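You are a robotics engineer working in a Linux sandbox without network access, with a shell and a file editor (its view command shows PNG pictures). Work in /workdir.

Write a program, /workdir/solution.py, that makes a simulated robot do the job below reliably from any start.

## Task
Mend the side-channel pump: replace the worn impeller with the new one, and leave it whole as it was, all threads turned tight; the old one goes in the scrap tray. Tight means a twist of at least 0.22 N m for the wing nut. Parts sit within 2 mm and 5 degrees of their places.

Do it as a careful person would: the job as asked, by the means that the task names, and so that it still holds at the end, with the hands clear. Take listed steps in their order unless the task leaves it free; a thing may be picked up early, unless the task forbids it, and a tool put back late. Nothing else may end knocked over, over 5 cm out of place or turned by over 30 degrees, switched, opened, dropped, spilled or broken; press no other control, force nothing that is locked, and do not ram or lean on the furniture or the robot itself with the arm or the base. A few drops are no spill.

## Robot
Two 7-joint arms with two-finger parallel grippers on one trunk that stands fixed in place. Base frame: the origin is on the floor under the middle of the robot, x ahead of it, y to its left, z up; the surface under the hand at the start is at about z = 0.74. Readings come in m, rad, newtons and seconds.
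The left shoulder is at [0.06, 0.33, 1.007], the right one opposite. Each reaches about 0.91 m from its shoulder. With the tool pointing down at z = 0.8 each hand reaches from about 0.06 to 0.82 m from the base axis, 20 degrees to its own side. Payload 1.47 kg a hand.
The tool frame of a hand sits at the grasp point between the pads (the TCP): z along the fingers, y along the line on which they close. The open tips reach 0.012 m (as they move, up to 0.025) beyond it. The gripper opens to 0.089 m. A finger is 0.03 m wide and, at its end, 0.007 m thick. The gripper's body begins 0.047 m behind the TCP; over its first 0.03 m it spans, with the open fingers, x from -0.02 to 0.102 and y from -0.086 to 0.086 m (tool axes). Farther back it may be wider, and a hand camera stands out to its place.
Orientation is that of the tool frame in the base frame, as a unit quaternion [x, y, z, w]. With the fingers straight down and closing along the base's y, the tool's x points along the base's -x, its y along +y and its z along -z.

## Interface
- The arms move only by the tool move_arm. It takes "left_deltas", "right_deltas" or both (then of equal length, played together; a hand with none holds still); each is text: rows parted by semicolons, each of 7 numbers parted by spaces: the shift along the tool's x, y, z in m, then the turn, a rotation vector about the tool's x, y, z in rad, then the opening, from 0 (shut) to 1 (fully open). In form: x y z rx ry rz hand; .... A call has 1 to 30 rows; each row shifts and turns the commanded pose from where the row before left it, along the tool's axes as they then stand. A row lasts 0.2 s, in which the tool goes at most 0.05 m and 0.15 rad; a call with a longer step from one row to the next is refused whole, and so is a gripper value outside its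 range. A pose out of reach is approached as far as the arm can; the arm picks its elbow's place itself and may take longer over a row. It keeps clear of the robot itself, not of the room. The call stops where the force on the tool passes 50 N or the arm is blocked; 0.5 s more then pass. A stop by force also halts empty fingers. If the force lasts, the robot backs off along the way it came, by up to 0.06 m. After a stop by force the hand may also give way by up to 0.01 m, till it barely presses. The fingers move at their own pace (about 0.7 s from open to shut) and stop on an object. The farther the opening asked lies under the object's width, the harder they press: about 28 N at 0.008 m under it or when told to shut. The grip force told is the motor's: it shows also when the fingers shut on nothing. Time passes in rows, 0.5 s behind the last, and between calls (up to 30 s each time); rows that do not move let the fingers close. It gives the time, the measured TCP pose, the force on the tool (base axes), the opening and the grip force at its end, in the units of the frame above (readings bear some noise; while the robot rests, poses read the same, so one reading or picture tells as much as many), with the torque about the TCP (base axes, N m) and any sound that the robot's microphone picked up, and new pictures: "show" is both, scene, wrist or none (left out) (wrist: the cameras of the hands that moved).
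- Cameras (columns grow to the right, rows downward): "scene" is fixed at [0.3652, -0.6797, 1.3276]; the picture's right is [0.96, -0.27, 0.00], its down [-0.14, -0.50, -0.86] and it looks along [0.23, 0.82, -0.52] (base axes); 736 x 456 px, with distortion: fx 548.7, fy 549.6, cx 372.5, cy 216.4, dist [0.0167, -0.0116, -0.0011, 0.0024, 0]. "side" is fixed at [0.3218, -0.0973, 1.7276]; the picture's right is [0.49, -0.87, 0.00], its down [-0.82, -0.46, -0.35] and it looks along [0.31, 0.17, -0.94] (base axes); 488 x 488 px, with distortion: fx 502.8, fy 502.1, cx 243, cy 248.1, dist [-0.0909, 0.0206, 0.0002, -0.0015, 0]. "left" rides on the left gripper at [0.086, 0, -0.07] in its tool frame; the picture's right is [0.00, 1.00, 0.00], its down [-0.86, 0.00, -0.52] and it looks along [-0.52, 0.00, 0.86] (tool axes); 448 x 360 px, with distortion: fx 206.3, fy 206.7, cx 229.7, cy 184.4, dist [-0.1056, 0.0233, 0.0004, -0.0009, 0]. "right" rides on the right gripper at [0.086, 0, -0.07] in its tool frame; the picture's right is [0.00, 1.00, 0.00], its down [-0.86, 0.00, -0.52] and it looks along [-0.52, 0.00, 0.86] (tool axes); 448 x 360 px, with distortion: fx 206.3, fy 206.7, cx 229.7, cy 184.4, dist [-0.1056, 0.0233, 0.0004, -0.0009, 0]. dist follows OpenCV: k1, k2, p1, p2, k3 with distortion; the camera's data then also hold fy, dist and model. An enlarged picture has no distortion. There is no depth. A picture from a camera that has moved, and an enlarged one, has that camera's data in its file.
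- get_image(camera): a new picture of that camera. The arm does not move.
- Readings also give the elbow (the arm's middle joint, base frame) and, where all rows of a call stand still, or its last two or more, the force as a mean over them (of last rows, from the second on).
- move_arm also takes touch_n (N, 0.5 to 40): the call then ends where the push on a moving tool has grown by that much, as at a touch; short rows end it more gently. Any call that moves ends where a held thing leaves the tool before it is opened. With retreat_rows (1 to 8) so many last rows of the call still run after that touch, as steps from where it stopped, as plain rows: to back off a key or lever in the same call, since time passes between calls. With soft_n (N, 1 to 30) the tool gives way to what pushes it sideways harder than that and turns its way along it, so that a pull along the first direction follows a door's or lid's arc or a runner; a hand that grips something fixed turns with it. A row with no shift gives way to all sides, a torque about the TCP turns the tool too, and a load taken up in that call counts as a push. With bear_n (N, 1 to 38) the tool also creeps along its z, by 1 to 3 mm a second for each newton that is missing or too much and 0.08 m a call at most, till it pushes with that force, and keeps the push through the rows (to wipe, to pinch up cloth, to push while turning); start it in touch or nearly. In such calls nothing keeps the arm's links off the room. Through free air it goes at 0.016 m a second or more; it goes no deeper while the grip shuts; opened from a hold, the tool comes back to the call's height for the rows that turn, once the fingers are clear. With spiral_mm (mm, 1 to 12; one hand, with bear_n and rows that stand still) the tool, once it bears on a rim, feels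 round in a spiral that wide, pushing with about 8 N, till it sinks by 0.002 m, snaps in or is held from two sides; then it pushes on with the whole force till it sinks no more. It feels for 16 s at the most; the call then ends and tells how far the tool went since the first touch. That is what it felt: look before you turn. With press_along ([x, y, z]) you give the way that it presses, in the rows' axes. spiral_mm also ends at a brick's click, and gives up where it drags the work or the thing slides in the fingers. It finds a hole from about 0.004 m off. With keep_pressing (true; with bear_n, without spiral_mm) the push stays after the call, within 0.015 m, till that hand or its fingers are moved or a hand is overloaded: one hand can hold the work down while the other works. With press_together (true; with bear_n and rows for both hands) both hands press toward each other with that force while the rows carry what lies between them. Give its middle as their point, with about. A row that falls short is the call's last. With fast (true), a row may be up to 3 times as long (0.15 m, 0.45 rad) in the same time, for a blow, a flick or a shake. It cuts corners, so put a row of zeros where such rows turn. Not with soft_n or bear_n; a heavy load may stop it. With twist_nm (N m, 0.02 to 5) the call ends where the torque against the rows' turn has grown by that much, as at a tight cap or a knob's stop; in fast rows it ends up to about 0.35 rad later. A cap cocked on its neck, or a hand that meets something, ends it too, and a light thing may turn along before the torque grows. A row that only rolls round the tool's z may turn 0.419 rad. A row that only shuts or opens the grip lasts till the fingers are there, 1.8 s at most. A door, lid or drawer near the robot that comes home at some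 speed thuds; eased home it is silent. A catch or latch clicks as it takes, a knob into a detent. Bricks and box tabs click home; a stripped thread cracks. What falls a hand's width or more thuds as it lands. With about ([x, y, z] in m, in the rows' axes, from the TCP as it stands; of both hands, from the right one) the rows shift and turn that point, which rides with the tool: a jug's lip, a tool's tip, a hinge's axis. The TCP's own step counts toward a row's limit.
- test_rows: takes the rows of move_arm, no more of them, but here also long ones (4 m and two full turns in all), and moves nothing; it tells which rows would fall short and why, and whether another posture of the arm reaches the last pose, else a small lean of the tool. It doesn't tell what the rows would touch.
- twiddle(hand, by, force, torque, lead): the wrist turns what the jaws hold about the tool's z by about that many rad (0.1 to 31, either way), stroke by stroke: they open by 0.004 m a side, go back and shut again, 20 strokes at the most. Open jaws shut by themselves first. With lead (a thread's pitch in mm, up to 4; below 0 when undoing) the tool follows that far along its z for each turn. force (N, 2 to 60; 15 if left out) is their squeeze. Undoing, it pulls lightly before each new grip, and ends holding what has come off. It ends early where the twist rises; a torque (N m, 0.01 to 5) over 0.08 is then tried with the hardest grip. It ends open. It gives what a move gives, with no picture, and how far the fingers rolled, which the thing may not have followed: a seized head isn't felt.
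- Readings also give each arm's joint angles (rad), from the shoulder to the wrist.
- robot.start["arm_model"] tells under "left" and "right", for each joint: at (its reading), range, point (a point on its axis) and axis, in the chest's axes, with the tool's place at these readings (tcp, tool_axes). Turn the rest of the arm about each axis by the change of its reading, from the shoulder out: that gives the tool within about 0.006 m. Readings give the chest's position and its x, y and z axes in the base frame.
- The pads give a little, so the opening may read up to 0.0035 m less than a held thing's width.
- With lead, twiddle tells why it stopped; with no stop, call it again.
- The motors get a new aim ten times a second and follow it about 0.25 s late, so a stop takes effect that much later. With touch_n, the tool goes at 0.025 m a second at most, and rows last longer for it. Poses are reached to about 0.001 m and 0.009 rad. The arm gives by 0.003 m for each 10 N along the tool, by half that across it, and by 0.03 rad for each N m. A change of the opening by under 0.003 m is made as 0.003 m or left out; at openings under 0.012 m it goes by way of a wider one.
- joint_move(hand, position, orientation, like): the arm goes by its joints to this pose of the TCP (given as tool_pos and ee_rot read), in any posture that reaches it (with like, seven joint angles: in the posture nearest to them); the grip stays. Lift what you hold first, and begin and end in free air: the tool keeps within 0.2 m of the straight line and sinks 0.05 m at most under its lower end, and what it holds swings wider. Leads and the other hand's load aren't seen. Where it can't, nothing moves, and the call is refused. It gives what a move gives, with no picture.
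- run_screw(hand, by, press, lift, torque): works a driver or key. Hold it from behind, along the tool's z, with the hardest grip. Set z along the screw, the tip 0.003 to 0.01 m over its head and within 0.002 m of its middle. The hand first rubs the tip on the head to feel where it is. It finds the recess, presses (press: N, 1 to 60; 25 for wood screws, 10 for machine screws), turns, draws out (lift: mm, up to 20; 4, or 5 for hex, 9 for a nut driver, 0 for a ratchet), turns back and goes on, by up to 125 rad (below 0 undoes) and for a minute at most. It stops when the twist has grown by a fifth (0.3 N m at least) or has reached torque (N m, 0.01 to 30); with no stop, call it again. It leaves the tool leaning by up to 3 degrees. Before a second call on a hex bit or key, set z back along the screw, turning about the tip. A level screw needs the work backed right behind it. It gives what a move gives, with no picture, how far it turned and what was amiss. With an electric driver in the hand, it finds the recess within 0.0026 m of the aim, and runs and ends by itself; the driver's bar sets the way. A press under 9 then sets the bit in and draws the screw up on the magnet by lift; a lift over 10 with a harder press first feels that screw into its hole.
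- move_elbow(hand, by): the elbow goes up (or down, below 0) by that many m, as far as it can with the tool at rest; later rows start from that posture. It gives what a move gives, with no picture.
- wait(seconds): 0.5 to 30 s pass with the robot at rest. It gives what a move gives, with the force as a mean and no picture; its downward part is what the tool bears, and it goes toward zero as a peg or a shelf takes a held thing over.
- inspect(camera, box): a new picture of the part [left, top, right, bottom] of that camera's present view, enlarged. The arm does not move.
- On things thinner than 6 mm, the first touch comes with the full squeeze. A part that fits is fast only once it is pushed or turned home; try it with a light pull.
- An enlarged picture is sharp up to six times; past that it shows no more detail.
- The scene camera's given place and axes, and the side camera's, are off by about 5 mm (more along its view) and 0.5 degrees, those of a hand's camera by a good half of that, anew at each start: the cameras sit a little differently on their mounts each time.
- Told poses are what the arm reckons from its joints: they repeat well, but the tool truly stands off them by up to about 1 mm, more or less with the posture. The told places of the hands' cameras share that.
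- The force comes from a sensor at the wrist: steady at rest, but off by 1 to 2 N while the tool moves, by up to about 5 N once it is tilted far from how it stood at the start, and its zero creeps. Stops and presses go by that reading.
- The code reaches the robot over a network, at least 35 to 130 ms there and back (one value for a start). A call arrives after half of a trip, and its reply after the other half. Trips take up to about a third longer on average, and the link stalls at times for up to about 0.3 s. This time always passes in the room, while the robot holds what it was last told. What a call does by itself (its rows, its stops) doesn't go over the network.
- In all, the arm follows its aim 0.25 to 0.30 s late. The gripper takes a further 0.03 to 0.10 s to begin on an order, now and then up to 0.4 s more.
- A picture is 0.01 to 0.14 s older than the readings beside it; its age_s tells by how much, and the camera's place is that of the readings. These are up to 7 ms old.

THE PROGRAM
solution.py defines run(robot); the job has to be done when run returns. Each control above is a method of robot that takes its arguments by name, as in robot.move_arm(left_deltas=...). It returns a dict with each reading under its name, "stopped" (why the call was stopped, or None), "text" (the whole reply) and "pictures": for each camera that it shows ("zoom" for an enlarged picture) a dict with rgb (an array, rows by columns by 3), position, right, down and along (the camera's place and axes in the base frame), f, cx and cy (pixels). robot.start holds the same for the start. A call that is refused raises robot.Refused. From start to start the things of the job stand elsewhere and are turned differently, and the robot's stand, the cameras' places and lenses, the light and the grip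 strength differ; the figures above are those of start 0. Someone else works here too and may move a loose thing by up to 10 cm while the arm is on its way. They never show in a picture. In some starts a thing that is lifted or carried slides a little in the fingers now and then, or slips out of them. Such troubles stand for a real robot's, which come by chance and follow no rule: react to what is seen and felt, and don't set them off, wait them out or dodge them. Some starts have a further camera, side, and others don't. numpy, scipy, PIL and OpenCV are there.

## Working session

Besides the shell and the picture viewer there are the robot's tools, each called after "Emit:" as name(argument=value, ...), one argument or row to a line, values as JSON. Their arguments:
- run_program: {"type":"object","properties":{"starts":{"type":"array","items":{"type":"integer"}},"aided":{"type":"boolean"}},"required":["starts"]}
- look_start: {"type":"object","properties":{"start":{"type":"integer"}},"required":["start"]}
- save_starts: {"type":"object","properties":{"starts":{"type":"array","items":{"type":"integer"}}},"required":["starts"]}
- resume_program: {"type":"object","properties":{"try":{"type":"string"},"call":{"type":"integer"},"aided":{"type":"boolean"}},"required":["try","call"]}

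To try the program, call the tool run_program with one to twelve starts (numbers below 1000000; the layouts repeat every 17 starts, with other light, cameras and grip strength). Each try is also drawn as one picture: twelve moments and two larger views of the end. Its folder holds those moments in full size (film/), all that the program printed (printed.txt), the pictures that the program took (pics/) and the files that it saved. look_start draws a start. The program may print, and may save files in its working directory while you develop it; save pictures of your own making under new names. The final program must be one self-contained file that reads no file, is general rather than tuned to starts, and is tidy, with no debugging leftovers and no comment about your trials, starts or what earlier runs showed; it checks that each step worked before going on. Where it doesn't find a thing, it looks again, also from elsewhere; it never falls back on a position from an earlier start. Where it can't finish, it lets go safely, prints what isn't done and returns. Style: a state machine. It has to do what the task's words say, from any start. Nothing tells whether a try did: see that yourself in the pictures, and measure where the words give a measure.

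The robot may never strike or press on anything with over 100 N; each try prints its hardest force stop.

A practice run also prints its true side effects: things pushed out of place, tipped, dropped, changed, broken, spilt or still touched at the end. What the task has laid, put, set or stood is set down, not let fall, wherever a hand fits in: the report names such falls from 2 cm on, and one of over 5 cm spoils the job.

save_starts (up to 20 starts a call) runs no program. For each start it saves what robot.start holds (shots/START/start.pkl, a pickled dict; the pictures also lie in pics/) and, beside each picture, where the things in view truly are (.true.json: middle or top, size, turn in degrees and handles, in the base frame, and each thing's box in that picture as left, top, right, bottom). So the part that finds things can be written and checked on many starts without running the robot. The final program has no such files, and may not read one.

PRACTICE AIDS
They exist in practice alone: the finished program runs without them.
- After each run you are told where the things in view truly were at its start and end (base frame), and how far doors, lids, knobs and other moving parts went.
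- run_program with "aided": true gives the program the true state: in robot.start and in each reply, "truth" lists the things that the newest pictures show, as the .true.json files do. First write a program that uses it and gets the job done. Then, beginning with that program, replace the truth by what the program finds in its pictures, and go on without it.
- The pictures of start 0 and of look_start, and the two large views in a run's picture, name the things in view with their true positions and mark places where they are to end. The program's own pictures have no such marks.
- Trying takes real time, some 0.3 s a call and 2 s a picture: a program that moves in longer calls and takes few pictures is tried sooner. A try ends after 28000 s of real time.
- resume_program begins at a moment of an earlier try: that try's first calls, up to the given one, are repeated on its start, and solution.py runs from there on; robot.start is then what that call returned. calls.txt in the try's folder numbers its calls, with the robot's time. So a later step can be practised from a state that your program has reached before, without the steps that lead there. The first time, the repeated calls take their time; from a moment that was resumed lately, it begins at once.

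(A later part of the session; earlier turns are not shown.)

View /workdir/tmp/scene_a.png

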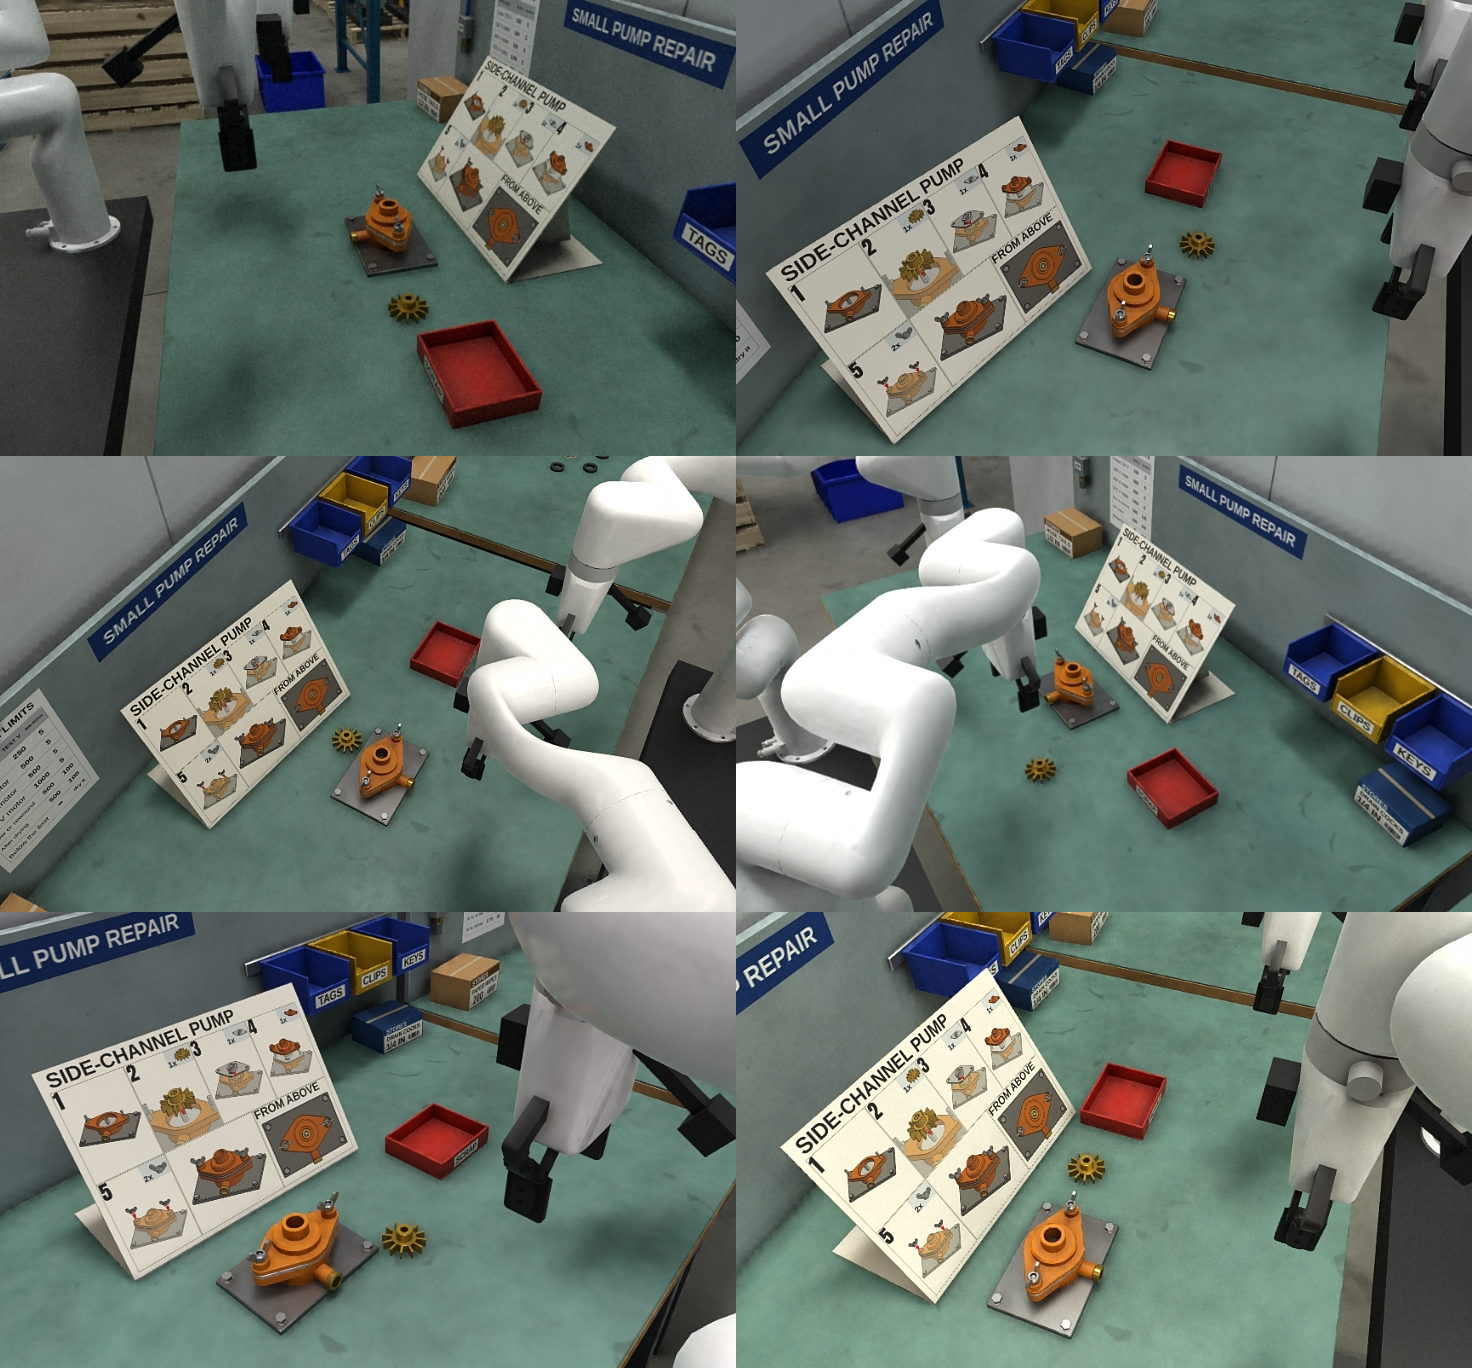

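View /workdir/tmp/scene_b.png

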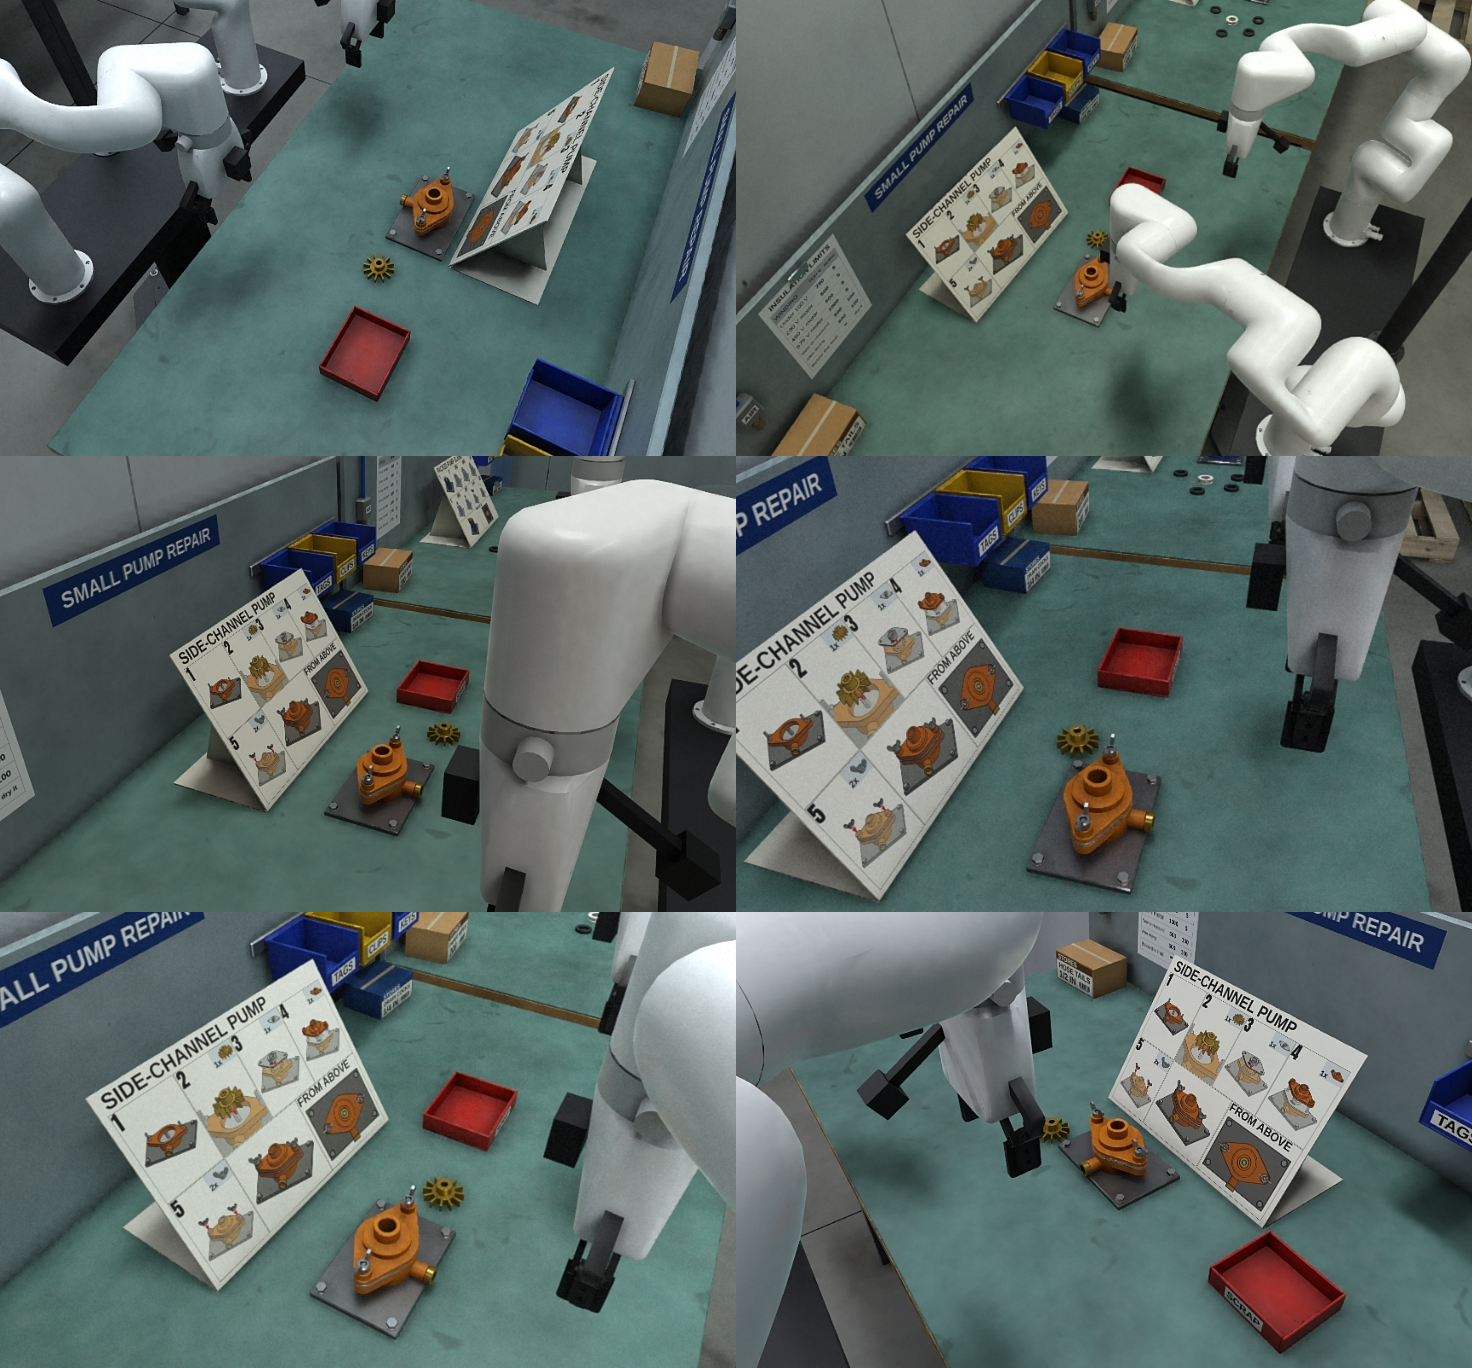

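View /workdir/tmp/scene_c.png

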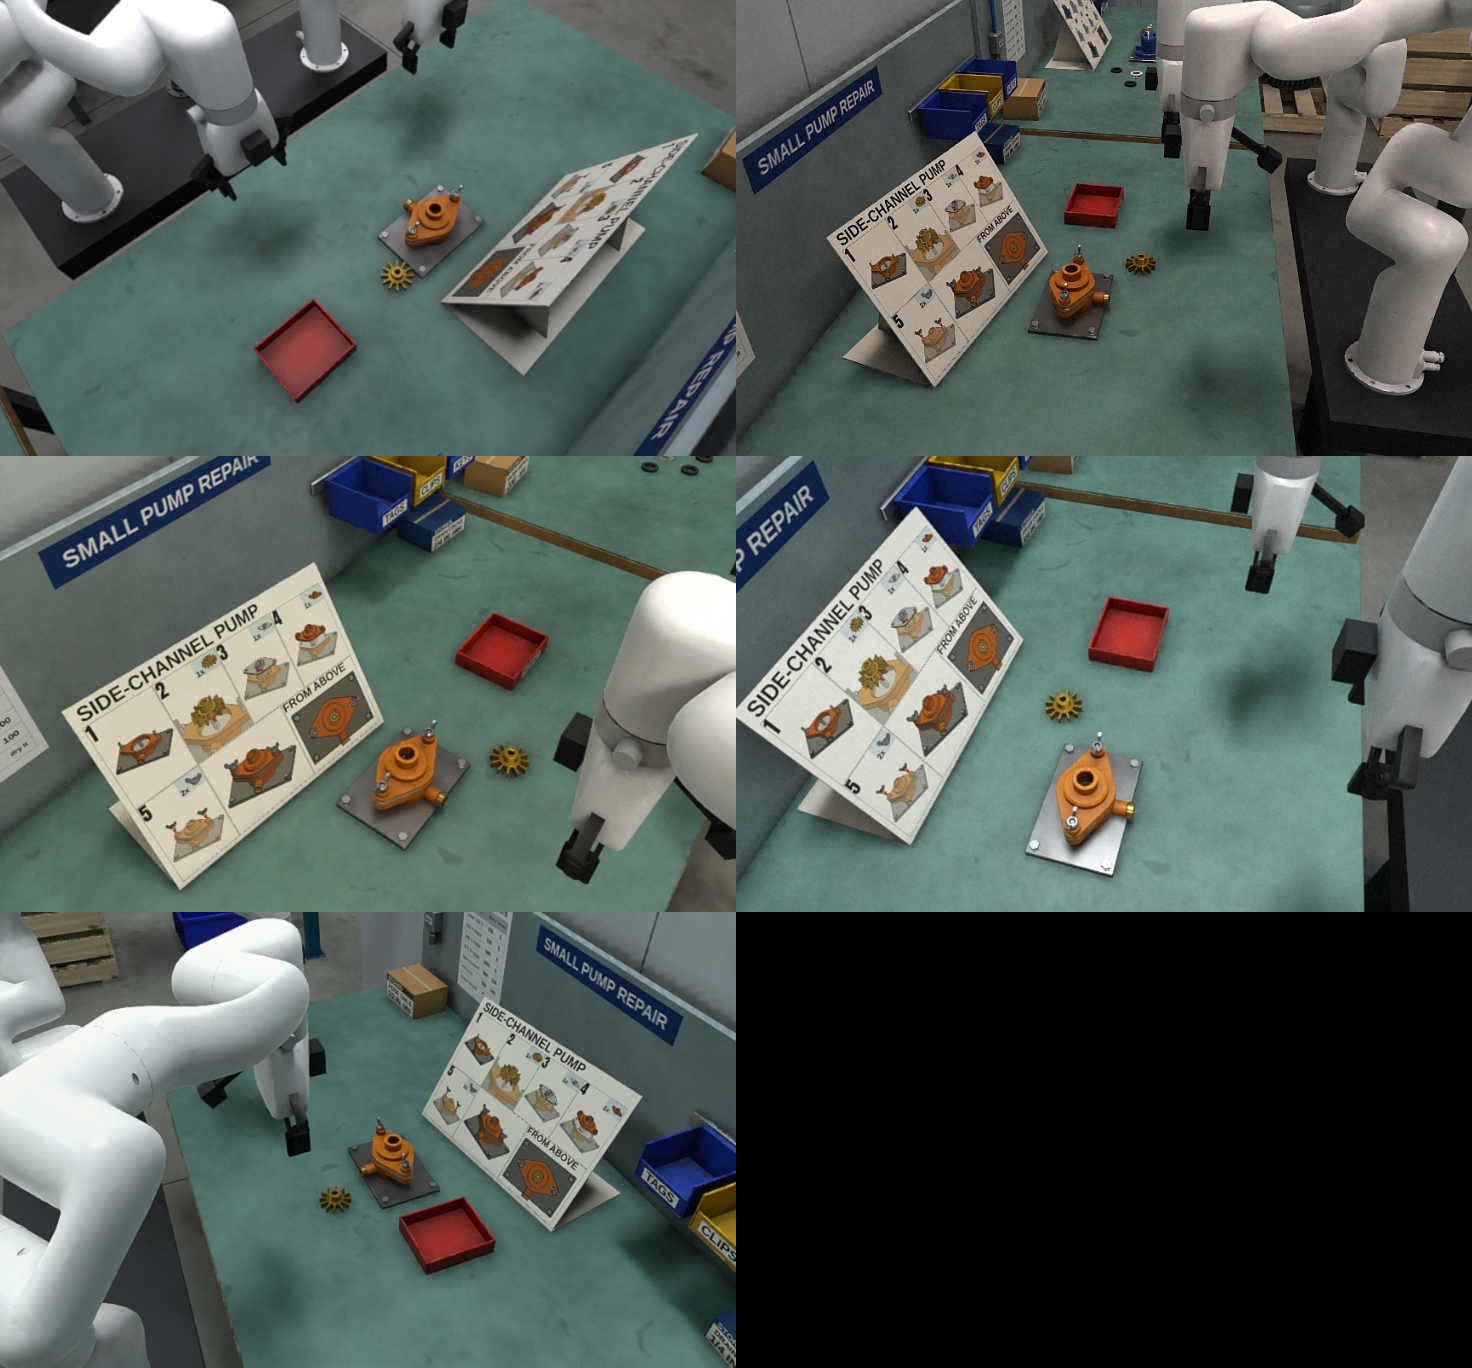

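```bash
cd /workdir; mkdir -p dev; cat > dev/base.py <<'EOF'
import math, pickle
import numpy as np, cv2
from scipy.spatial.transform import Rotation as Rot

DOWN = np.diag([-1.0, 1.0, -1.0])
def down(yaw=0.0, pitch=0.0):
    return Rot.from_euler('z', yaw).as_matrix() @ Rot.from_euler('y', pitch).as_matrix() @ DOWN

def project(pic, P):
    P = np.atleast_2d(np.asarray(P, float)) - pic['position']
    x = P @ pic['right'] / (P @ pic['along']); y = P @ pic['down'] / (P @ pic['along'])
    d = pic.get('dist')
    if d is not None:
        r2 = x*x+y*y; k = 1+d[0]*r2+d[1]*r2*r2+d[4]*r2**3
        x, y = x*k+2*d[2]*x*y+d[3]*(r2+2*x*x), y*k+d[2]*(r2+2*y*y)+2*d[3]*x*y
    return np.stack([pic['cx']+pic['f']*x, pic['cy']+pic.get('fy', pic['f'])*y], -1)

class Arm:
    def __init__(s, robot, side, verbose=True):
        s.robot, s.side, s.r = robot, side, robot.start
        s.grip = min(1.0, s.r[side+'_gripper_width']/0.089); s.verbose = verbose; s.n = 0
    @property
    def pos(s): return np.array(s.r[s.side+'_tool_pos'])
    @property
    def R(s): return Rot.from_quat(s.r[s.side+'_ee_rot']).as_matrix()
    @property
    def yaw(s):
        y = s.R[:, 1]; return math.atan2(-y[0], y[1])
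    def log(s, tag, r):
        s.r = r; h = s.side
        if s.verbose:
            z = s.R[:,2]
            print(f"[{tag}] t={r['time']} p={r[h+'_tool_pos']} yaw={math.degrees(s.yaw):.1f} tilt=({math.degrees(z[0]):.2f},{math.degrees(z[1]):.2f}) F={r[h+'_ft_force']} T={r[h+'_wrist_torque']} w={r[h+'_gripper_width']} g={r[h+'_grasp_force']} j7={r[h+'_joint angles'][6]} stop={r['stopped']}")
            ex = [l for l in r['text'].split('\n') if not l.startswith(('time','left_','right_','chest'))]
            if ex: print('      ', ex)
        return r
    def rows(s, rows, tag='rows', **kw):
        txt = '; '.join(' '.join(f'{v:.6f}' for v in row) for row in rows)
        return s.log(tag, s.robot.move_arm(**{s.side+'_deltas': txt}, **kw))
    def plan(s, p0, R0, p1, R1, grip, step=0.04, turn=0.14):
        rv = Rot.from_matrix(R0.T @ R1).as_rotvec()
        n = max(1, math.ceil(np.linalg.norm(p1-p0)/step), math.ceil(np.linalg.norm(rv)/turn))
        out = []; R = R0
        for i in range(n):
            out.append([*(R.T @ (p1-p0)/n), *(rv/n), grip]); R = R @ Rot.from_rotvec(rv/n).as_matrix()
        return out
    def go(s, p, R=None, grip=None, step=0.04, tag='go', hold=0, **kw):
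        if grip is not None: s.grip = grip
        R = s.R if R is None else R
        rows = s.plan(s.pos, s.R, np.array(p, float), R, s.grip, step) + [[0]*6+[s.grip]]*hold
        for i in range(0, len(rows), 30):
            r = s.rows(rows[i:i+30], tag, **kw)
            if r['stopped']: break
        return r
    def jaw(s, w, n=1):
        s.grip = min(1, max(0, w/0.089))
        return s.rows([[0]*6+[s.grip]]*n, 'jaw')
    def zoom(s, P, half, name, cam=None):
        cam = cam or s.side
        if cam == s.side:
            pic = dict(s.robot.start['pictures'].get(cam) or s.ref)
            R = s.R
            pic['position'] = s.pos + R @ np.array([0.086, 0, -0.07])
            pic['right'] = R[:,1]; pic['down'] = R @ np.array([-0.857,0,-0.515]); pic['along'] = R @ np.array([-0.515,0,0.857])
        else: pic = s.robot.start['pictures'][cam]
        u, v = project(pic, P)[0]
        d = np.linalg.norm(np.array(P)-pic['position']); h = half*pic['f']/d
        H, W = pic['rgb'].shape[:2]
        box = [int(max(0,u-h)), int(max(0,v-h)), int(min(W,u+h)), int(min(H,v+h))]
        r = s.robot.inspect(camera=cam, box=box)
        z = r['pictures']['zoom']
        print('zoom', name, box, z['rgb'].shape, z['f'], z['cx'], z['cy'])
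        save(name, z)
        return z
    def snap(s, name, cam=None):
        cam = cam or s.side
        r = s.robot.get_image(camera=cam); s.ref = r['pictures'][cam] if cam == s.side else getattr(s,'ref',None)
        save(name, r['pictures'][cam]); return r['pictures'][cam]
def save(name, pic):
    cv2.imwrite(name+'.png', pic['rgb'][..., ::-1]); pickle.dump(pic, open(name+'.pkl', 'wb'))
def truth(r, name):
    T = r['truth']; T = T['things'] if isinstance(T, dict) else T
    return [t for t in T if t['name'] == name]
EOF
cat dev/base.py > solution.py; cat >> solution.py <<'EOF'

def run(robot):
    print(robot.start.get('truth'))
    L = Arm(robot, 'left'); Rr = Arm(robot, 'right')
    P = np.array([0.62, 0.15, 0.80])
    r = robot.inspect(camera='scene', box=[85, 45, 390, 380]); save('leaf', r['pictures']['zoom'])
    print(r['text']); print({k:v for k,v in r['pictures']['zoom'].items() if k!='rgb'})
    L.zoom(P, 0.10, 'scene_pump', 'scene')
    L.go([0.58, 0.15, 0.92], down(0))
    L.snap('l1')
    L.zoom(P, 0.10, 'l1z')
    L.go([0.62, 0.15, 0.875], down(0))
    L.snap('l2')
    L.zoom(P, 0.09, 'l2z')
    L.zoom(P+[0,0.062,0.018], 0.03, 'l2nut')
    L.go([0.62, 0.15, 0.9], down(0))
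    L.go([0.65, -0.005, 0.9], down(0))
    L.go([0.65, -0.005, 0.83], down(0))
    L.zoom([0.603,-0.005,0.755], 0.045, 'imp')
    L.go([0.65, -0.005, 0.95], down(0))
    L.go([0.62, 0.25, 0.97], down(0, -0.6))
    L.snap('l3')
    r = robot.inspect(camera='left', box=[110, 100, 340, 290]); save('leaf2', r['pictures']['zoom'])
EOF
```

```text
(no output)
```

Emit:
run_program(
  starts=[10],
  aided=true,
)

```text
start 10: the program ran to its end; ended at 10 s after 17 calls; force stops 0; side effects: none; picture: runs/002_start10/film.png
truly, at the start (base frame, m): new impeller middle [0.603, -0.005, 0.754], turned -163.0 degrees; port plate middle [0.62, 0.15, 0.793], turned -90.0 degrees; pump cover middle [0.62, 0.15, 0.808], turned -90.0 degrees; wing nut middle [0.62, 0.212, 0.818], turned -90.0 degrees; wing nut middle [0.62, 0.088, 0.818], turned -90.0 degrees; worn impeller middle [0.62, 0.15, 0.784], turned -90.0 degrees; scrap tray top [0.64, -0.2, 0.744], turned 90.0 degrees; scrap tray middle [0.64, -0.2, 0.757], turned -90.0 degrees
truly, at the end (base frame, m): new impeller middle [0.603, -0.005, 0.754], turned -163.0 degrees; port plate middle [0.62, 0.15, 0.793], turned -90.0 degrees; pump cover middle [0.62, 0.15, 0.808], turned -90.0 degrees; wing nut middle [0.62, 0.212, 0.818], turned -90.0 degrees; wing nut middle [0.62, 0.088, 0.818], turned -90.0 degrees; worn impeller middle [0.62, 0.15, 0.784], turned -90.0 degrees; scrap tray top [0.64, -0.2, 0.744], turned 90.0 degrees; leaflet middle [0.872, 0.083, 0.873], turned -95.0 degrees; scrap tray middle [0.64, -0.2, 0.757], turned -90.0 degrees
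own
{'position': array([0.3919, 0.5943, 1.4423]), 'right': array([-0.8636, -0.5041,  0.    ]), 'down': array([-0.3353,  0.5744, -0.7468]), 'along': array([ 0.3765, -0.6449, -0.6651]), 'f': 827.3, 'cx': 531.9, 'cy': 232.1, 'age_s': 0.118}
zoom scene_pump [318, 254, 467, 403] (454, 736, 3) 1858.4 307.3 -114.7
[go] t=2.1 p=[0.5799, 0.1492, 0.9203] yaw=-0.0 tilt=(0.00,0.23) F=[0.2, 0.0, 0.2] T=[-0.01, 0.0, 0.02] w=0.0888 g=0.1 j7=-2.36 stop=None
       ["left joints allow a turn about the tool's z of: [0.873, -5.76]"]
zoom l1z [139, 103, 320, 283] (358, 448, 3) 394.6 224.0 161.5
[go] t=3.2 p=[0.6202, 0.15, 0.875] yaw=0.0 tilt=(-0.23,-0.23) F=[0.0, -0.5, 0.1] T=[0.06, 0.0, 0.01] w=0.0888 g=0.1 j7=-2.37 stop=None
       ["left joints allow a turn about the tool's z of: [0.873, -5.585]"]
zoom l2z [119, 73, 340, 293] (358, 448, 3) 316.8 223.8 181.7
zoom l2nut [274, 158, 349, 233] (358, 448, 3) 948.1 -164.7 126.0
[go] t=4.2 p=[0.6195, 0.1511, 0.8989] yaw=0.0 tilt=(0.23,0.11) F=[0.0, 0.1, -0.1] T=[-0.01, -0.01, 0.01] w=0.0888 g=0.1 j7=-2.379 stop=None
       ["left joints allow a turn about the tool's z of: [0.698, -5.585]"]
[go] t=5.7 p=[0.6469, 0.0071, 0.9004] yaw=-0.5 tilt=(-0.23,-0.34) F=[-0.7, -0.6, 0.2] T=[0.07, -0.09, 0.01] w=0.0888 g=0.1 j7=-2.208 stop=None
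       ['left hand out of reach, approached as far as the arm can: row 4 (row 4: joint 1 at its end (1 is at the shoulder); short by 0.014 m and 0.0 rad)', "left joints allow a turn about the tool's z of: [0.873, -5.236]"]
[go] t=6.8 p=[0.6503, -0.0019, 0.8363] yaw=0.6 tilt=(0.00,0.00) F=[0.1, -0.1, 0.2] T=[0.04, 0.02, 0.02] w=0.0888 g=0.0 j7=-2.154 stop=None
       ['left hand out of reach, approached as far as the arm can: row 2 (row 2: joint 1 at its end (1 is at the shoulder); short by 0.006 m and 0.0 rad)', "left joints allow a turn about the tool's z of: [0.873, -5.061]"]
zoom imp [166, 63, 285, 182] (358, 448, 3) 593.0 236.3 365.0
[go] t=7.7 p=[0.6508, -0.0011, 0.8459] yaw=0.5 tilt=(-0.00,0.11) F=[-0.1, -0.2, 0.0] T=[0.03, -0.01, 0.01] w=0.0888 g=0.1 j7=-2.161 stop=None
       ['left hand out of reach, approached as far as the arm can: row 1 (row 1: joint 1 at its end (1 is at the shoulder); short by 0.028 m and 0.0 rad)', "left joints allow a turn about the tool's z of: [0.873, -5.061]"]
[go] t=9.9 p=[0.6178, 0.2496, 0.9698] yaw=0.0 tilt=(32.70,-0.29) F=[0.0, 0.3, 0.1] T=[-0.05, 0.0, 0.0] w=0.0888 g=0.0 j7=-2.073 stop=None
       ["left joints allow a turn about the tool's z of: [0.873, -5.236]"]
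```

```bash
cd /workdir; ls runs/002_start10 runs/002_start10/*/; head -c 2500 runs/002_start10/printed.txt; cat runs/002_start10/calls.txt | cut -c1-200 | head -30
```

```text
runs/002_start10:
calls.txt
film
film.png
imp.pkl
imp.png
l1.pkl
l1.png
l1z.pkl
l1z.png
l2.pkl
l2.png
l2nut.pkl
l2nut.png
l2z.pkl
l2z.png
l3.pkl
l3.png
leaf.pkl
leaf.png
leaf2.pkl
leaf2.png
pics
printed.txt
scene_pump.pkl
scene_pump.png
solution.py

runs/002_start10/film/:
00_0s.png
01_0s.png
02_0s.png
03_6s.png
04_6s.png
05_6s.png
06_6s.png
07_6s.png
08_6s.png
09_10s.png
10_10s.png
11_10s.png

runs/002_start10/pics/:
000_left.json
000_left.png
000_right.json
000_right.png
000_scene.json
000_scene.png
000_side.json
000_side.png
001_zoom.json
001_zoom.png
002_zoom.json
002_zoom.png
004_left.json
004_left.png
005_zoom.json
005_zoom.png
007_left.json
007_left.png
008_zoom.json
008_zoom.png
009_zoom.json
009_zoom.png
014_zoom.json
014_zoom.png
017_left.json
017_left.png
018_zoom.json
018_zoom.png
[{'name': 'new impeller', 'centre': [0.603, -0.005, 0.754], 'size': [0.064, 0.064, 0.028], 'yaw': -163.0, 'tilt': 0, 'foot_top_z': [0.74, 0.768]}, {'name': 'port plate', 'centre': [0.62, 0.15, 0.793], 'size': [0.148, 0.085, 0.018], 'yaw': -90.0, 'tilt': 0, 'foot_top_z': [0.784, 0.802]}, {'name': 'pump cover', 'centre': [0.62, 0.15, 0.808], 'size': [0.148, 0.085, 0.038], 'yaw': -90.0, 'tilt': 0, 'foot_top_z': [0.789, 0.827]}, {'name': 'wing nut', 'centre': [0.62, 0.212, 0.818], 'size': [0.039, 0.017, 0.02], 'yaw': -90.0, 'tilt': 0, 'foot_top_z': [0.808, 0.828]}, {'name': 'wing nut', 'centre': [0.62, 0.088, 0.818], 'size': [0.039, 0.017, 0.02], 'yaw': -90.0, 'tilt': 0, 'foot_top_z': [0.808, 0.828]}, {'name': 'worn impeller', 'centre': [0.62, 0.15, 0.784], 'size': [0.064, 0.064, 0.028], 'yaw': -90.0, 'tilt': 0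, 'foot_top_z': [0.77, 0.798]}, {'name': 'scrap tray', 'top': [0.64, -0.2, 0.744], 'size': [0.128, 0.108], 'yaw': 90.0}, {'name': 'scrap tray', 'centre': [0.64, -0.2, 0.757], 'size': [0.14, 0.12, 0.035], 'yaw': -90.0, 'tilt': 0, 'foot_top_z': [0.74, 0.775]}]
1.36 times; it has an f, cx and cy of its own
{'position': array([0.3919, 0.5943, 1.4423]), 'right': array([-0.8636, -0.5041,  0.    ]), 'down': array([-0.3353,  0.5744, -0.7468]), 'along': array([ 0.3765, -0.6449, -0.6651]), 'f': 827.3, 'cx': 531.9, 'cy': 232.1, 'age_s': 0.118}
zoom scene_pump [318, 254, 467, 403] (454, 736, 3) 1858.4 307.3 -114.7
[go] t=2.1 p=[0.5799, 0.1492, 0.9203] yaw=-0.0 tilt=(0.00,0.23) F=[0.2, 0.0, 0.2] T=[-0.01, 0.0, 0.02] w=0.0888 g=0.1 j7=-2.36 stop=None
       ["left joints allow a turn about the tool's z of: [0.873, -5.76]"]
zoom l1z [139, 103, 320, 283] (358, 448, 3) 394.6 224.0 161.5
[go] t=3.2 p=[0.6202, 0.15, 0.875] yaw=0.0 tilt=(-0.23,-0.23) F=[0.0, -0.5, 0.1] T=[0.06, 0.0, 0.01] w=0.0888 g=0.1 j7=-2.37 stop=None
       ["left joints allow a turn about the tool's z of: [0.873, -5.585]"]
zoom l2z [119, 73, 340, 293] (358, 448, 3) 316.8 223.8 181.7
zoom l2nut [274, 158, 349, 233] (358, 448, 3) 948.1 -164.7 126.0
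[go] t=4.2 p=[0.6195, 0.1511, 0.8989] yaw=0.0 tilt=(0.23,0.11) F=[0.0, 0.1, -0.1] T=[-0.01, -0.01, 0.01] w=0.0888 g=0.1 j7=-2.379 stop=None
       ["left joints allow a turn about the tool's z of: [0.698, -5.585]"]
[go] t=5.7 p=[0.6469, 0.0071, 0.9004] yaw=-0.5 tilt=(-0.23,-0.34) F=[-0.7, -0.6, 0.2] T=[0.07, -0.09, 0.01] w=0.0888 g=0.1 j7=-2.208 stop=None
       ['left hand out of reach, approached as far as the arm can: row 4 (row 4: joint 1 at its end (1 is1 0.1 s inspect
2 0.1 s inspect
3 2.1 s move_arm
4 2.2 s get_image
5 2.2 s inspect
6 3.2 s move_arm
7 3.3 s get_image
8 3.3 s inspect
9 3.4 s inspect
10 4.2 s move_arm
11 5.7 s move_arm
12 6.8 s move_arm
13 6.9 s inspect
14 7.7 s move_arm
15 9.9 s move_arm
16 9.9 s get_image
17 10.0 s inspect
```

```bash
cd /workdir; cat > dev/mont.py <<'EOF'
import sys
from PIL import Image
# usage: mont.py out cols scale files...
out, cols, scale = sys.argv[1], int(sys.argv[2]), float(sys.argv[3])
ims=[Image.open(f).convert('RGB') for f in sys.argv[4:]]
ims=[i.resize((int(i.width*scale),int(i.height*scale)),Image.LANCZOS) for i in ims]
w=max(i.width for i in ims);h=max(i.height for i in ims)
W=Image.new('RGB',(w*cols,h*((len(ims)+cols-1)//cols)))
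for k,i in enumerate(ims): W.paste(i,((k%cols)*w,(k//cols)*h))
W.save(out)
EOF
cd runs/002_start10; python3 ../../dev/mont.py ../../tmp/m.png 3 1 l1.png l1z.png l2z.png l2nut.png imp.png leaf2.png;  python3 ../../dev/mont.py ../../tmp/m2.png 2 1 leaf.png scene_pump.png
```

```text
(no output)
```

View /workdir/tmp/m.png

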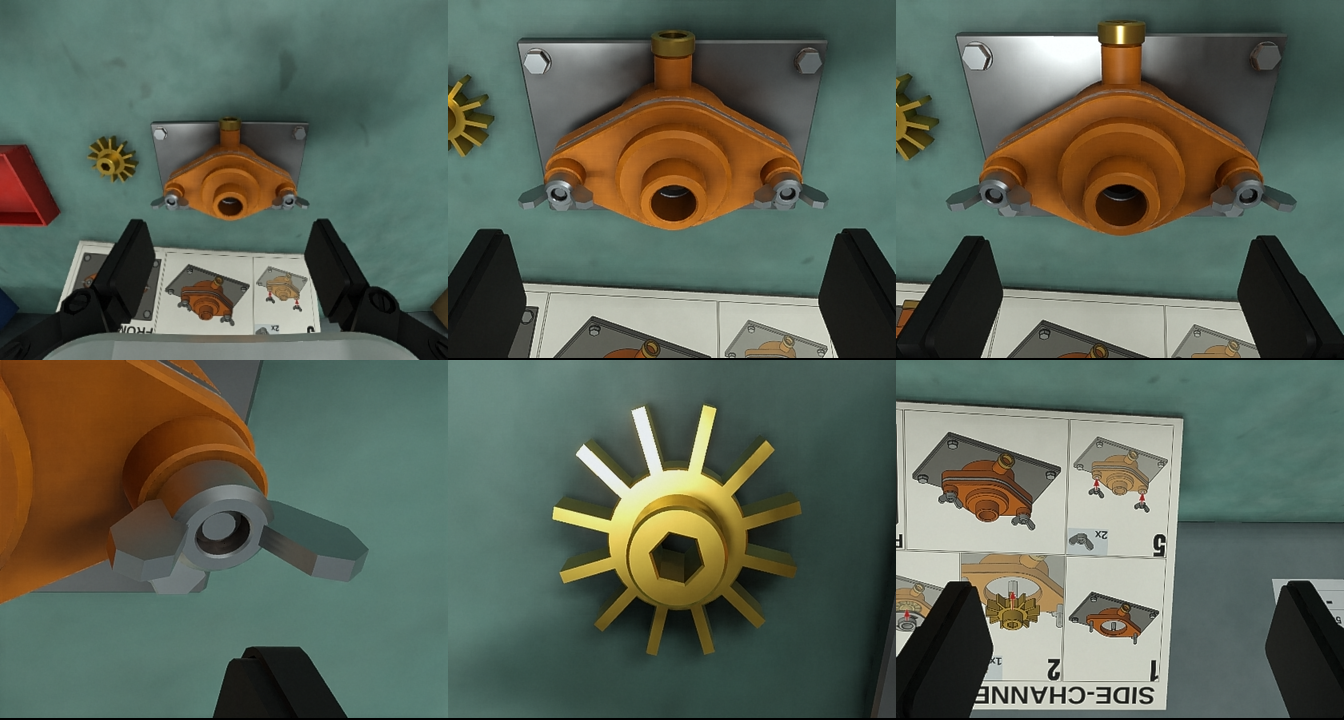

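View /workdir/tmp/m2.png

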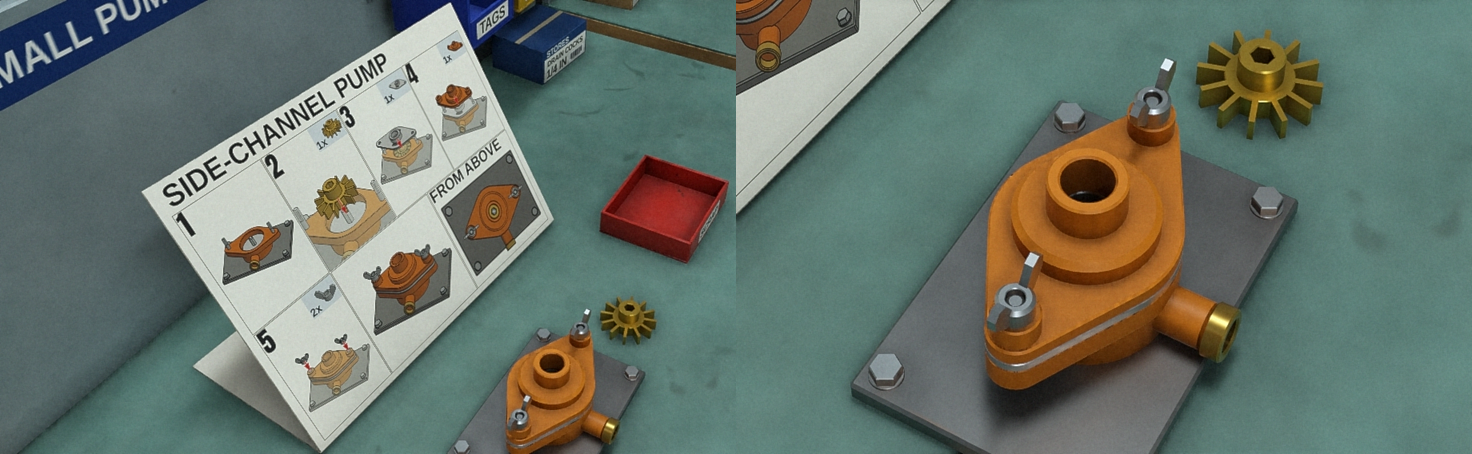

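```bash
cd /workdir; cat dev/base.py > solution.py; cat >> solution.py <<'EOF'

def run(robot):
    L = Arm(robot, 'left'); Rr = Arm(robot, 'right')
    def test(A, p, R):
        rv = Rot.from_matrix(A.R.T @ R).as_rotvec()
        row = [*(A.R.T @ (np.array(p)-A.pos)), *rv, 1]
        r = robot.test_rows(**{A.side+'_deltas': ' '.join(f'{v:.5f}' for v in row)})
        return r
    r = test(L, [0.67,-0.012,0.82], down(0)); print(r)
    for z in (0.76, 0.82, 0.87, 0.92):
        for p in ([0.67,-0.012],[0.72,0.138],[0.723,0.115],[0.62,-0.012],[0.75,0.33],[0.77,0.33]):
            print('L', p, z, test(L, [*p,z], down(0))['text'])
    for z in (0.76, 0.82, 0.87):
        for p in ([0.67,-0.012],[0.74,-0.1],[0.71,-0.015]):
            print('R', p, z, test(Rr, [*p,z], down(0))['text'])
    for p in ([0.55,0.1,0.9],[0.62,0.05,0.86],[0.64,0.0,0.84],[0.67,-0.012,0.84],[0.67,-0.012,0.84]):
        L.go(p, down(0)); print(L.r['left_joint angles'], L.r['left_elbow'])
    r = robot.move_elbow(hand='left', by=0.1); L.log('elbow', r); print(L.r['left_joint angles'], L.r['left_elbow'])
    L.go([0.67,-0.012,0.84], down(0)); print(L.r['left_joint angles'], L.r['left_elbow'])
    L.go([0.55,0.1,0.9], down(0)); print(L.r['left_joint angles'], L.r['left_elbow'])
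    r = robot.move_elbow(hand='left', by=0.1); L.log('elbow', r); print(L.r['left_joint angles'], L.r['left_elbow'])
    L.go([0.67,-0.012,0.86], down(0)); print(L.r['left_joint angles'], L.r['left_elbow'])
    L.go([0.67,-0.012,0.84], down(0)); print(L.r['left_joint angles'], L.r['left_elbow'])
EOF
cat > dev/kin.py <<'EOF'
import pickle, numpy as np
from scipy.spatial.transform import Rotation as Rot
from scipy.optimize import minimize
d=pickle.load(open('/workdir/shots/1/start.pkl','rb'))
def fk(m,q):
    R=np.eye(3);t=np.zeros(3)
    for a,p,ax,qq in zip(m['at'],m['point'],m['axis'],q):
        ax=np.array(ax)/np.linalg.norm(ax);Ri=Rot.from_rotvec(ax*(qq-a)).as_matrix();p=np.array(p)
        t=t+R@(p-Ri@p);R=R@Ri
    return R@np.array(m['tcp'])+t+np.array([0,0,1.007]), R@np.array(m['tool_axes']).T
if __name__=='__main__':
    m=d['arm_model']['left']
    P=np.array(m['point']);print(np.linalg.norm(P[3]-P[1]),np.linalg.norm(P[4]-P[3]),np.linalg.norm(P[6]-P[5]),np.linalg.norm(P[6]-m['tcp']))
    for z in (0.75,0.78,0.82,0.86,0.9,0.95,1.0):
        def c(q):
            p,R=fk(m,q);return [p[2]-z,R[0,2],R[1,2]]
        r=minimize(lambda q:-np.hypot(*(fk(m,q)[0][:2]-[0.06,0.33])),m['at'],constraints={'type':'eq','fun':c},bounds=m['range'],method='SLSQP')
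        print(z,-r.fun,r.x.round(2))
EOF
python3 dev/kin.py
```

```text
0.2976411261905854 0.3511055966514917 0.12321647617100563 0.14970003340012988
0.75 0.724598735362231 [ 0.99  1.41 -0.    0.4   0.    1.33 -2.41]
0.78 0.7243800658487654 [ 0.89  1.36 -0.    0.4   0.    1.38 -2.39]
0.82 0.7219241679665034 [ 0.96  1.3  -0.    0.4   0.    1.44 -2.4 ]
0.86 0.7169678332250403 [ 0.96  1.24 -0.    0.4   0.    1.5  -2.4 ]
0.9 0.7094523340529455 [ 0.96  1.18 -0.    0.4   0.    1.57 -2.4 ]
0.95 0.69631444329412 [ 0.97  1.1  -0.    0.4   0.    1.65 -2.41]
1.0 0.6787592982368467 [ 0.97  1.01 -0.    0.4   0.    1.73 -2.41]
```

Emit:
run_program(
  starts=[1],
  aided=true,
)

```text
start 1: the program ran to its end; ended at 18 s after 45 calls; force stops 0; side effects: none; picture: runs/003_start1/film.png
truly, at the start (base frame, m): new impeller middle [0.611, -0.13, 0.754], turned 169.0 degrees; port plate middle [0.67, 0.05, 0.793], turned -90.0 degrees; pump cover middle [0.67, 0.05, 0.808], turned -90.0 degrees; wing nut middle [0.67, 0.112, 0.818], turned -90.0 degrees; wing nut middle [0.67, -0.012, 0.818], turned -90.0 degrees; worn impeller middle [0.67, 0.05, 0.784], turned -90.0 degrees; scrap tray top [0.69, -0.3, 0.744], turned 90.0 degrees
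truly, at the end (base frame, m): new impeller middle [0.611, -0.13, 0.754], turned 169.0 degrees; port plate middle [0.67, 0.05, 0.793], turned -90.0 degrees; pump cover middle [0.67, 0.05, 0.808], turned -90.0 degrees; wing nut middle [0.67, 0.112, 0.818], turned -90.0 degrees; wing nut middle [0.67, -0.012, 0.818], turned -90.0 degrees; worn impeller middle [0.67, 0.05, 0.784], turned -90.0 degrees; scrap tray top [0.69, -0.3, 0.744], turned 90.0 degrees; scrap tray middle [0.69, -0.3, 0.757], turned -90.0 degrees; leaflet middle [0.926, 0.163, 0.873], turned -108.0 degrees
=-2.794 stop=None
       ["left joints allow a turn about the tool's z of: [0.349, -6.109]"]
[0.778, 0.864, -0.421, 1.201, 0.347, 1.147, -2.794] [0.2558, 0.1669, 1.1612]
[go] t=8.5 p=[0.6699, -0.0124, 0.8401] yaw=-0.0 tilt=(0.00,0.00) F=[0.1, 0.2, -0.1] T=[-0.04, 0.02, -0.01] w=0.0887 g=0.0 j7=-2.763 stop=None
       ["left joints allow a turn about the tool's z of: [0.349, -5.934]"]
[0.693, 1.026, -0.389, 0.894, 0.347, 1.274, -2.763] [0.2849, 0.1691, 1.1168]
[go] t=9.3 p=[0.6694, -0.0117, 0.8397] yaw=-0.0 tilt=(0.00,0.00) F=[0.2, 0.2, 0.1] T=[-0.02, 0.03, 0.0] w=0.0887 g=0.1 j7=-2.766 stop=None
       ["left joints allow a turn about the tool's z of: [0.349, -5.934]"]
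[0.695, 1.021, -0.391, 0.904, 0.347, 1.269, -2.766] [0.284, 0.169, 1.1188]
[elbow] t=10.4 p=[0.6699, -0.0107, 0.8399] yaw=0.1 tilt=(0.11,0.00) F=[0.3, 0.4, 0.1] T=[-0.06, 0.02, -0.01] w=0.0887 g=0.0 j7=-2.695 stop=None
       ['left hand out of reach, approached as far as the arm can: row 1']
[0.599, 0.995, -0.185, 0.911, 0.162, 1.246, -2.695] [0.2922, 0.183, 1.123]
[go] t=11.1 p=[0.6704, -0.0132, 0.8403] yaw=-0.0 tilt=(0.00,0.00) F=[0.2, 0.2, 0.0] T=[-0.04, 0.02, 0.0] w=0.0887 g=0.1 j7=-2.693 stop=None
       ["left joints allow a turn about the tool's z of: [0.349, -5.934]"]
[0.599, 1.004, -0.185, 0.895, 0.164, 1.253, -2.693] [0.2919, 0.183, 1.1209]
[go] t=13.5 p=[0.5504, 0.1005, 0.899] yaw=-0.0 tilt=(0.00,0.00) F=[0.0, -0.1, 0.2] T=[0.01, -0.01, 0.0] w=0.0887 g=0.0 j7=-2.759 stop=None
       ["left joints allow a turn about the tool's z of: [0.349, -6.283]"]
[0.637, 0.309, -0.22, 1.855, 0.08, 0.986, -2.759] [0.1779, 0.257, 1.2709]
[elbow] t=14.3 p=[0.5504, 0.1003, 0.8991] yaw=-0.0 tilt=(0.00,0.00) F=[0.3, -0.2, 0.3] T=[0.02, 0.05, -0.01] w=0.0887 g=0.1 j7=-2.759 stop=None
       ['left hand out of reach, approached as far as the arm can: row 1']
[0.637, 0.309, -0.22, 1.855, 0.08, 0.986, -2.759] [0.1779, 0.257, 1.2709]
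[go] t=16.7 p=[0.6693, -0.0119, 0.8612] yaw=-0.0 tilt=(0.00,0.00) F=[0.1, 0.4, 0.2] T=[-0.06, 0.01, 0.0] w=0.0887 g=0.1 j7=-2.686 stop=None
       ["left joints allow a turn about the tool's z of: [0.349, -5.934]"]
[0.592, 0.983, -0.173, 0.871, 0.148, 1.297, -2.686] [0.2908, 0.186, 1.1259]
[go] t=17.6 p=[0.6703, -0.0129, 0.8395] yaw=-0.0 tilt=(0.00,0.00) F=[0.2, 0.5, 0.1] T=[-0.08, 0.03, 0.01] w=0.0887 g=0.0 j7=-2.686 stop=None
       ["left joints allow a turn about the tool's z of: [0.349, -5.934]"]
[0.59, 1.005, -0.166, 0.894, 0.147, 1.253, -2.686] [0.293, 0.184, 1.1213]
```

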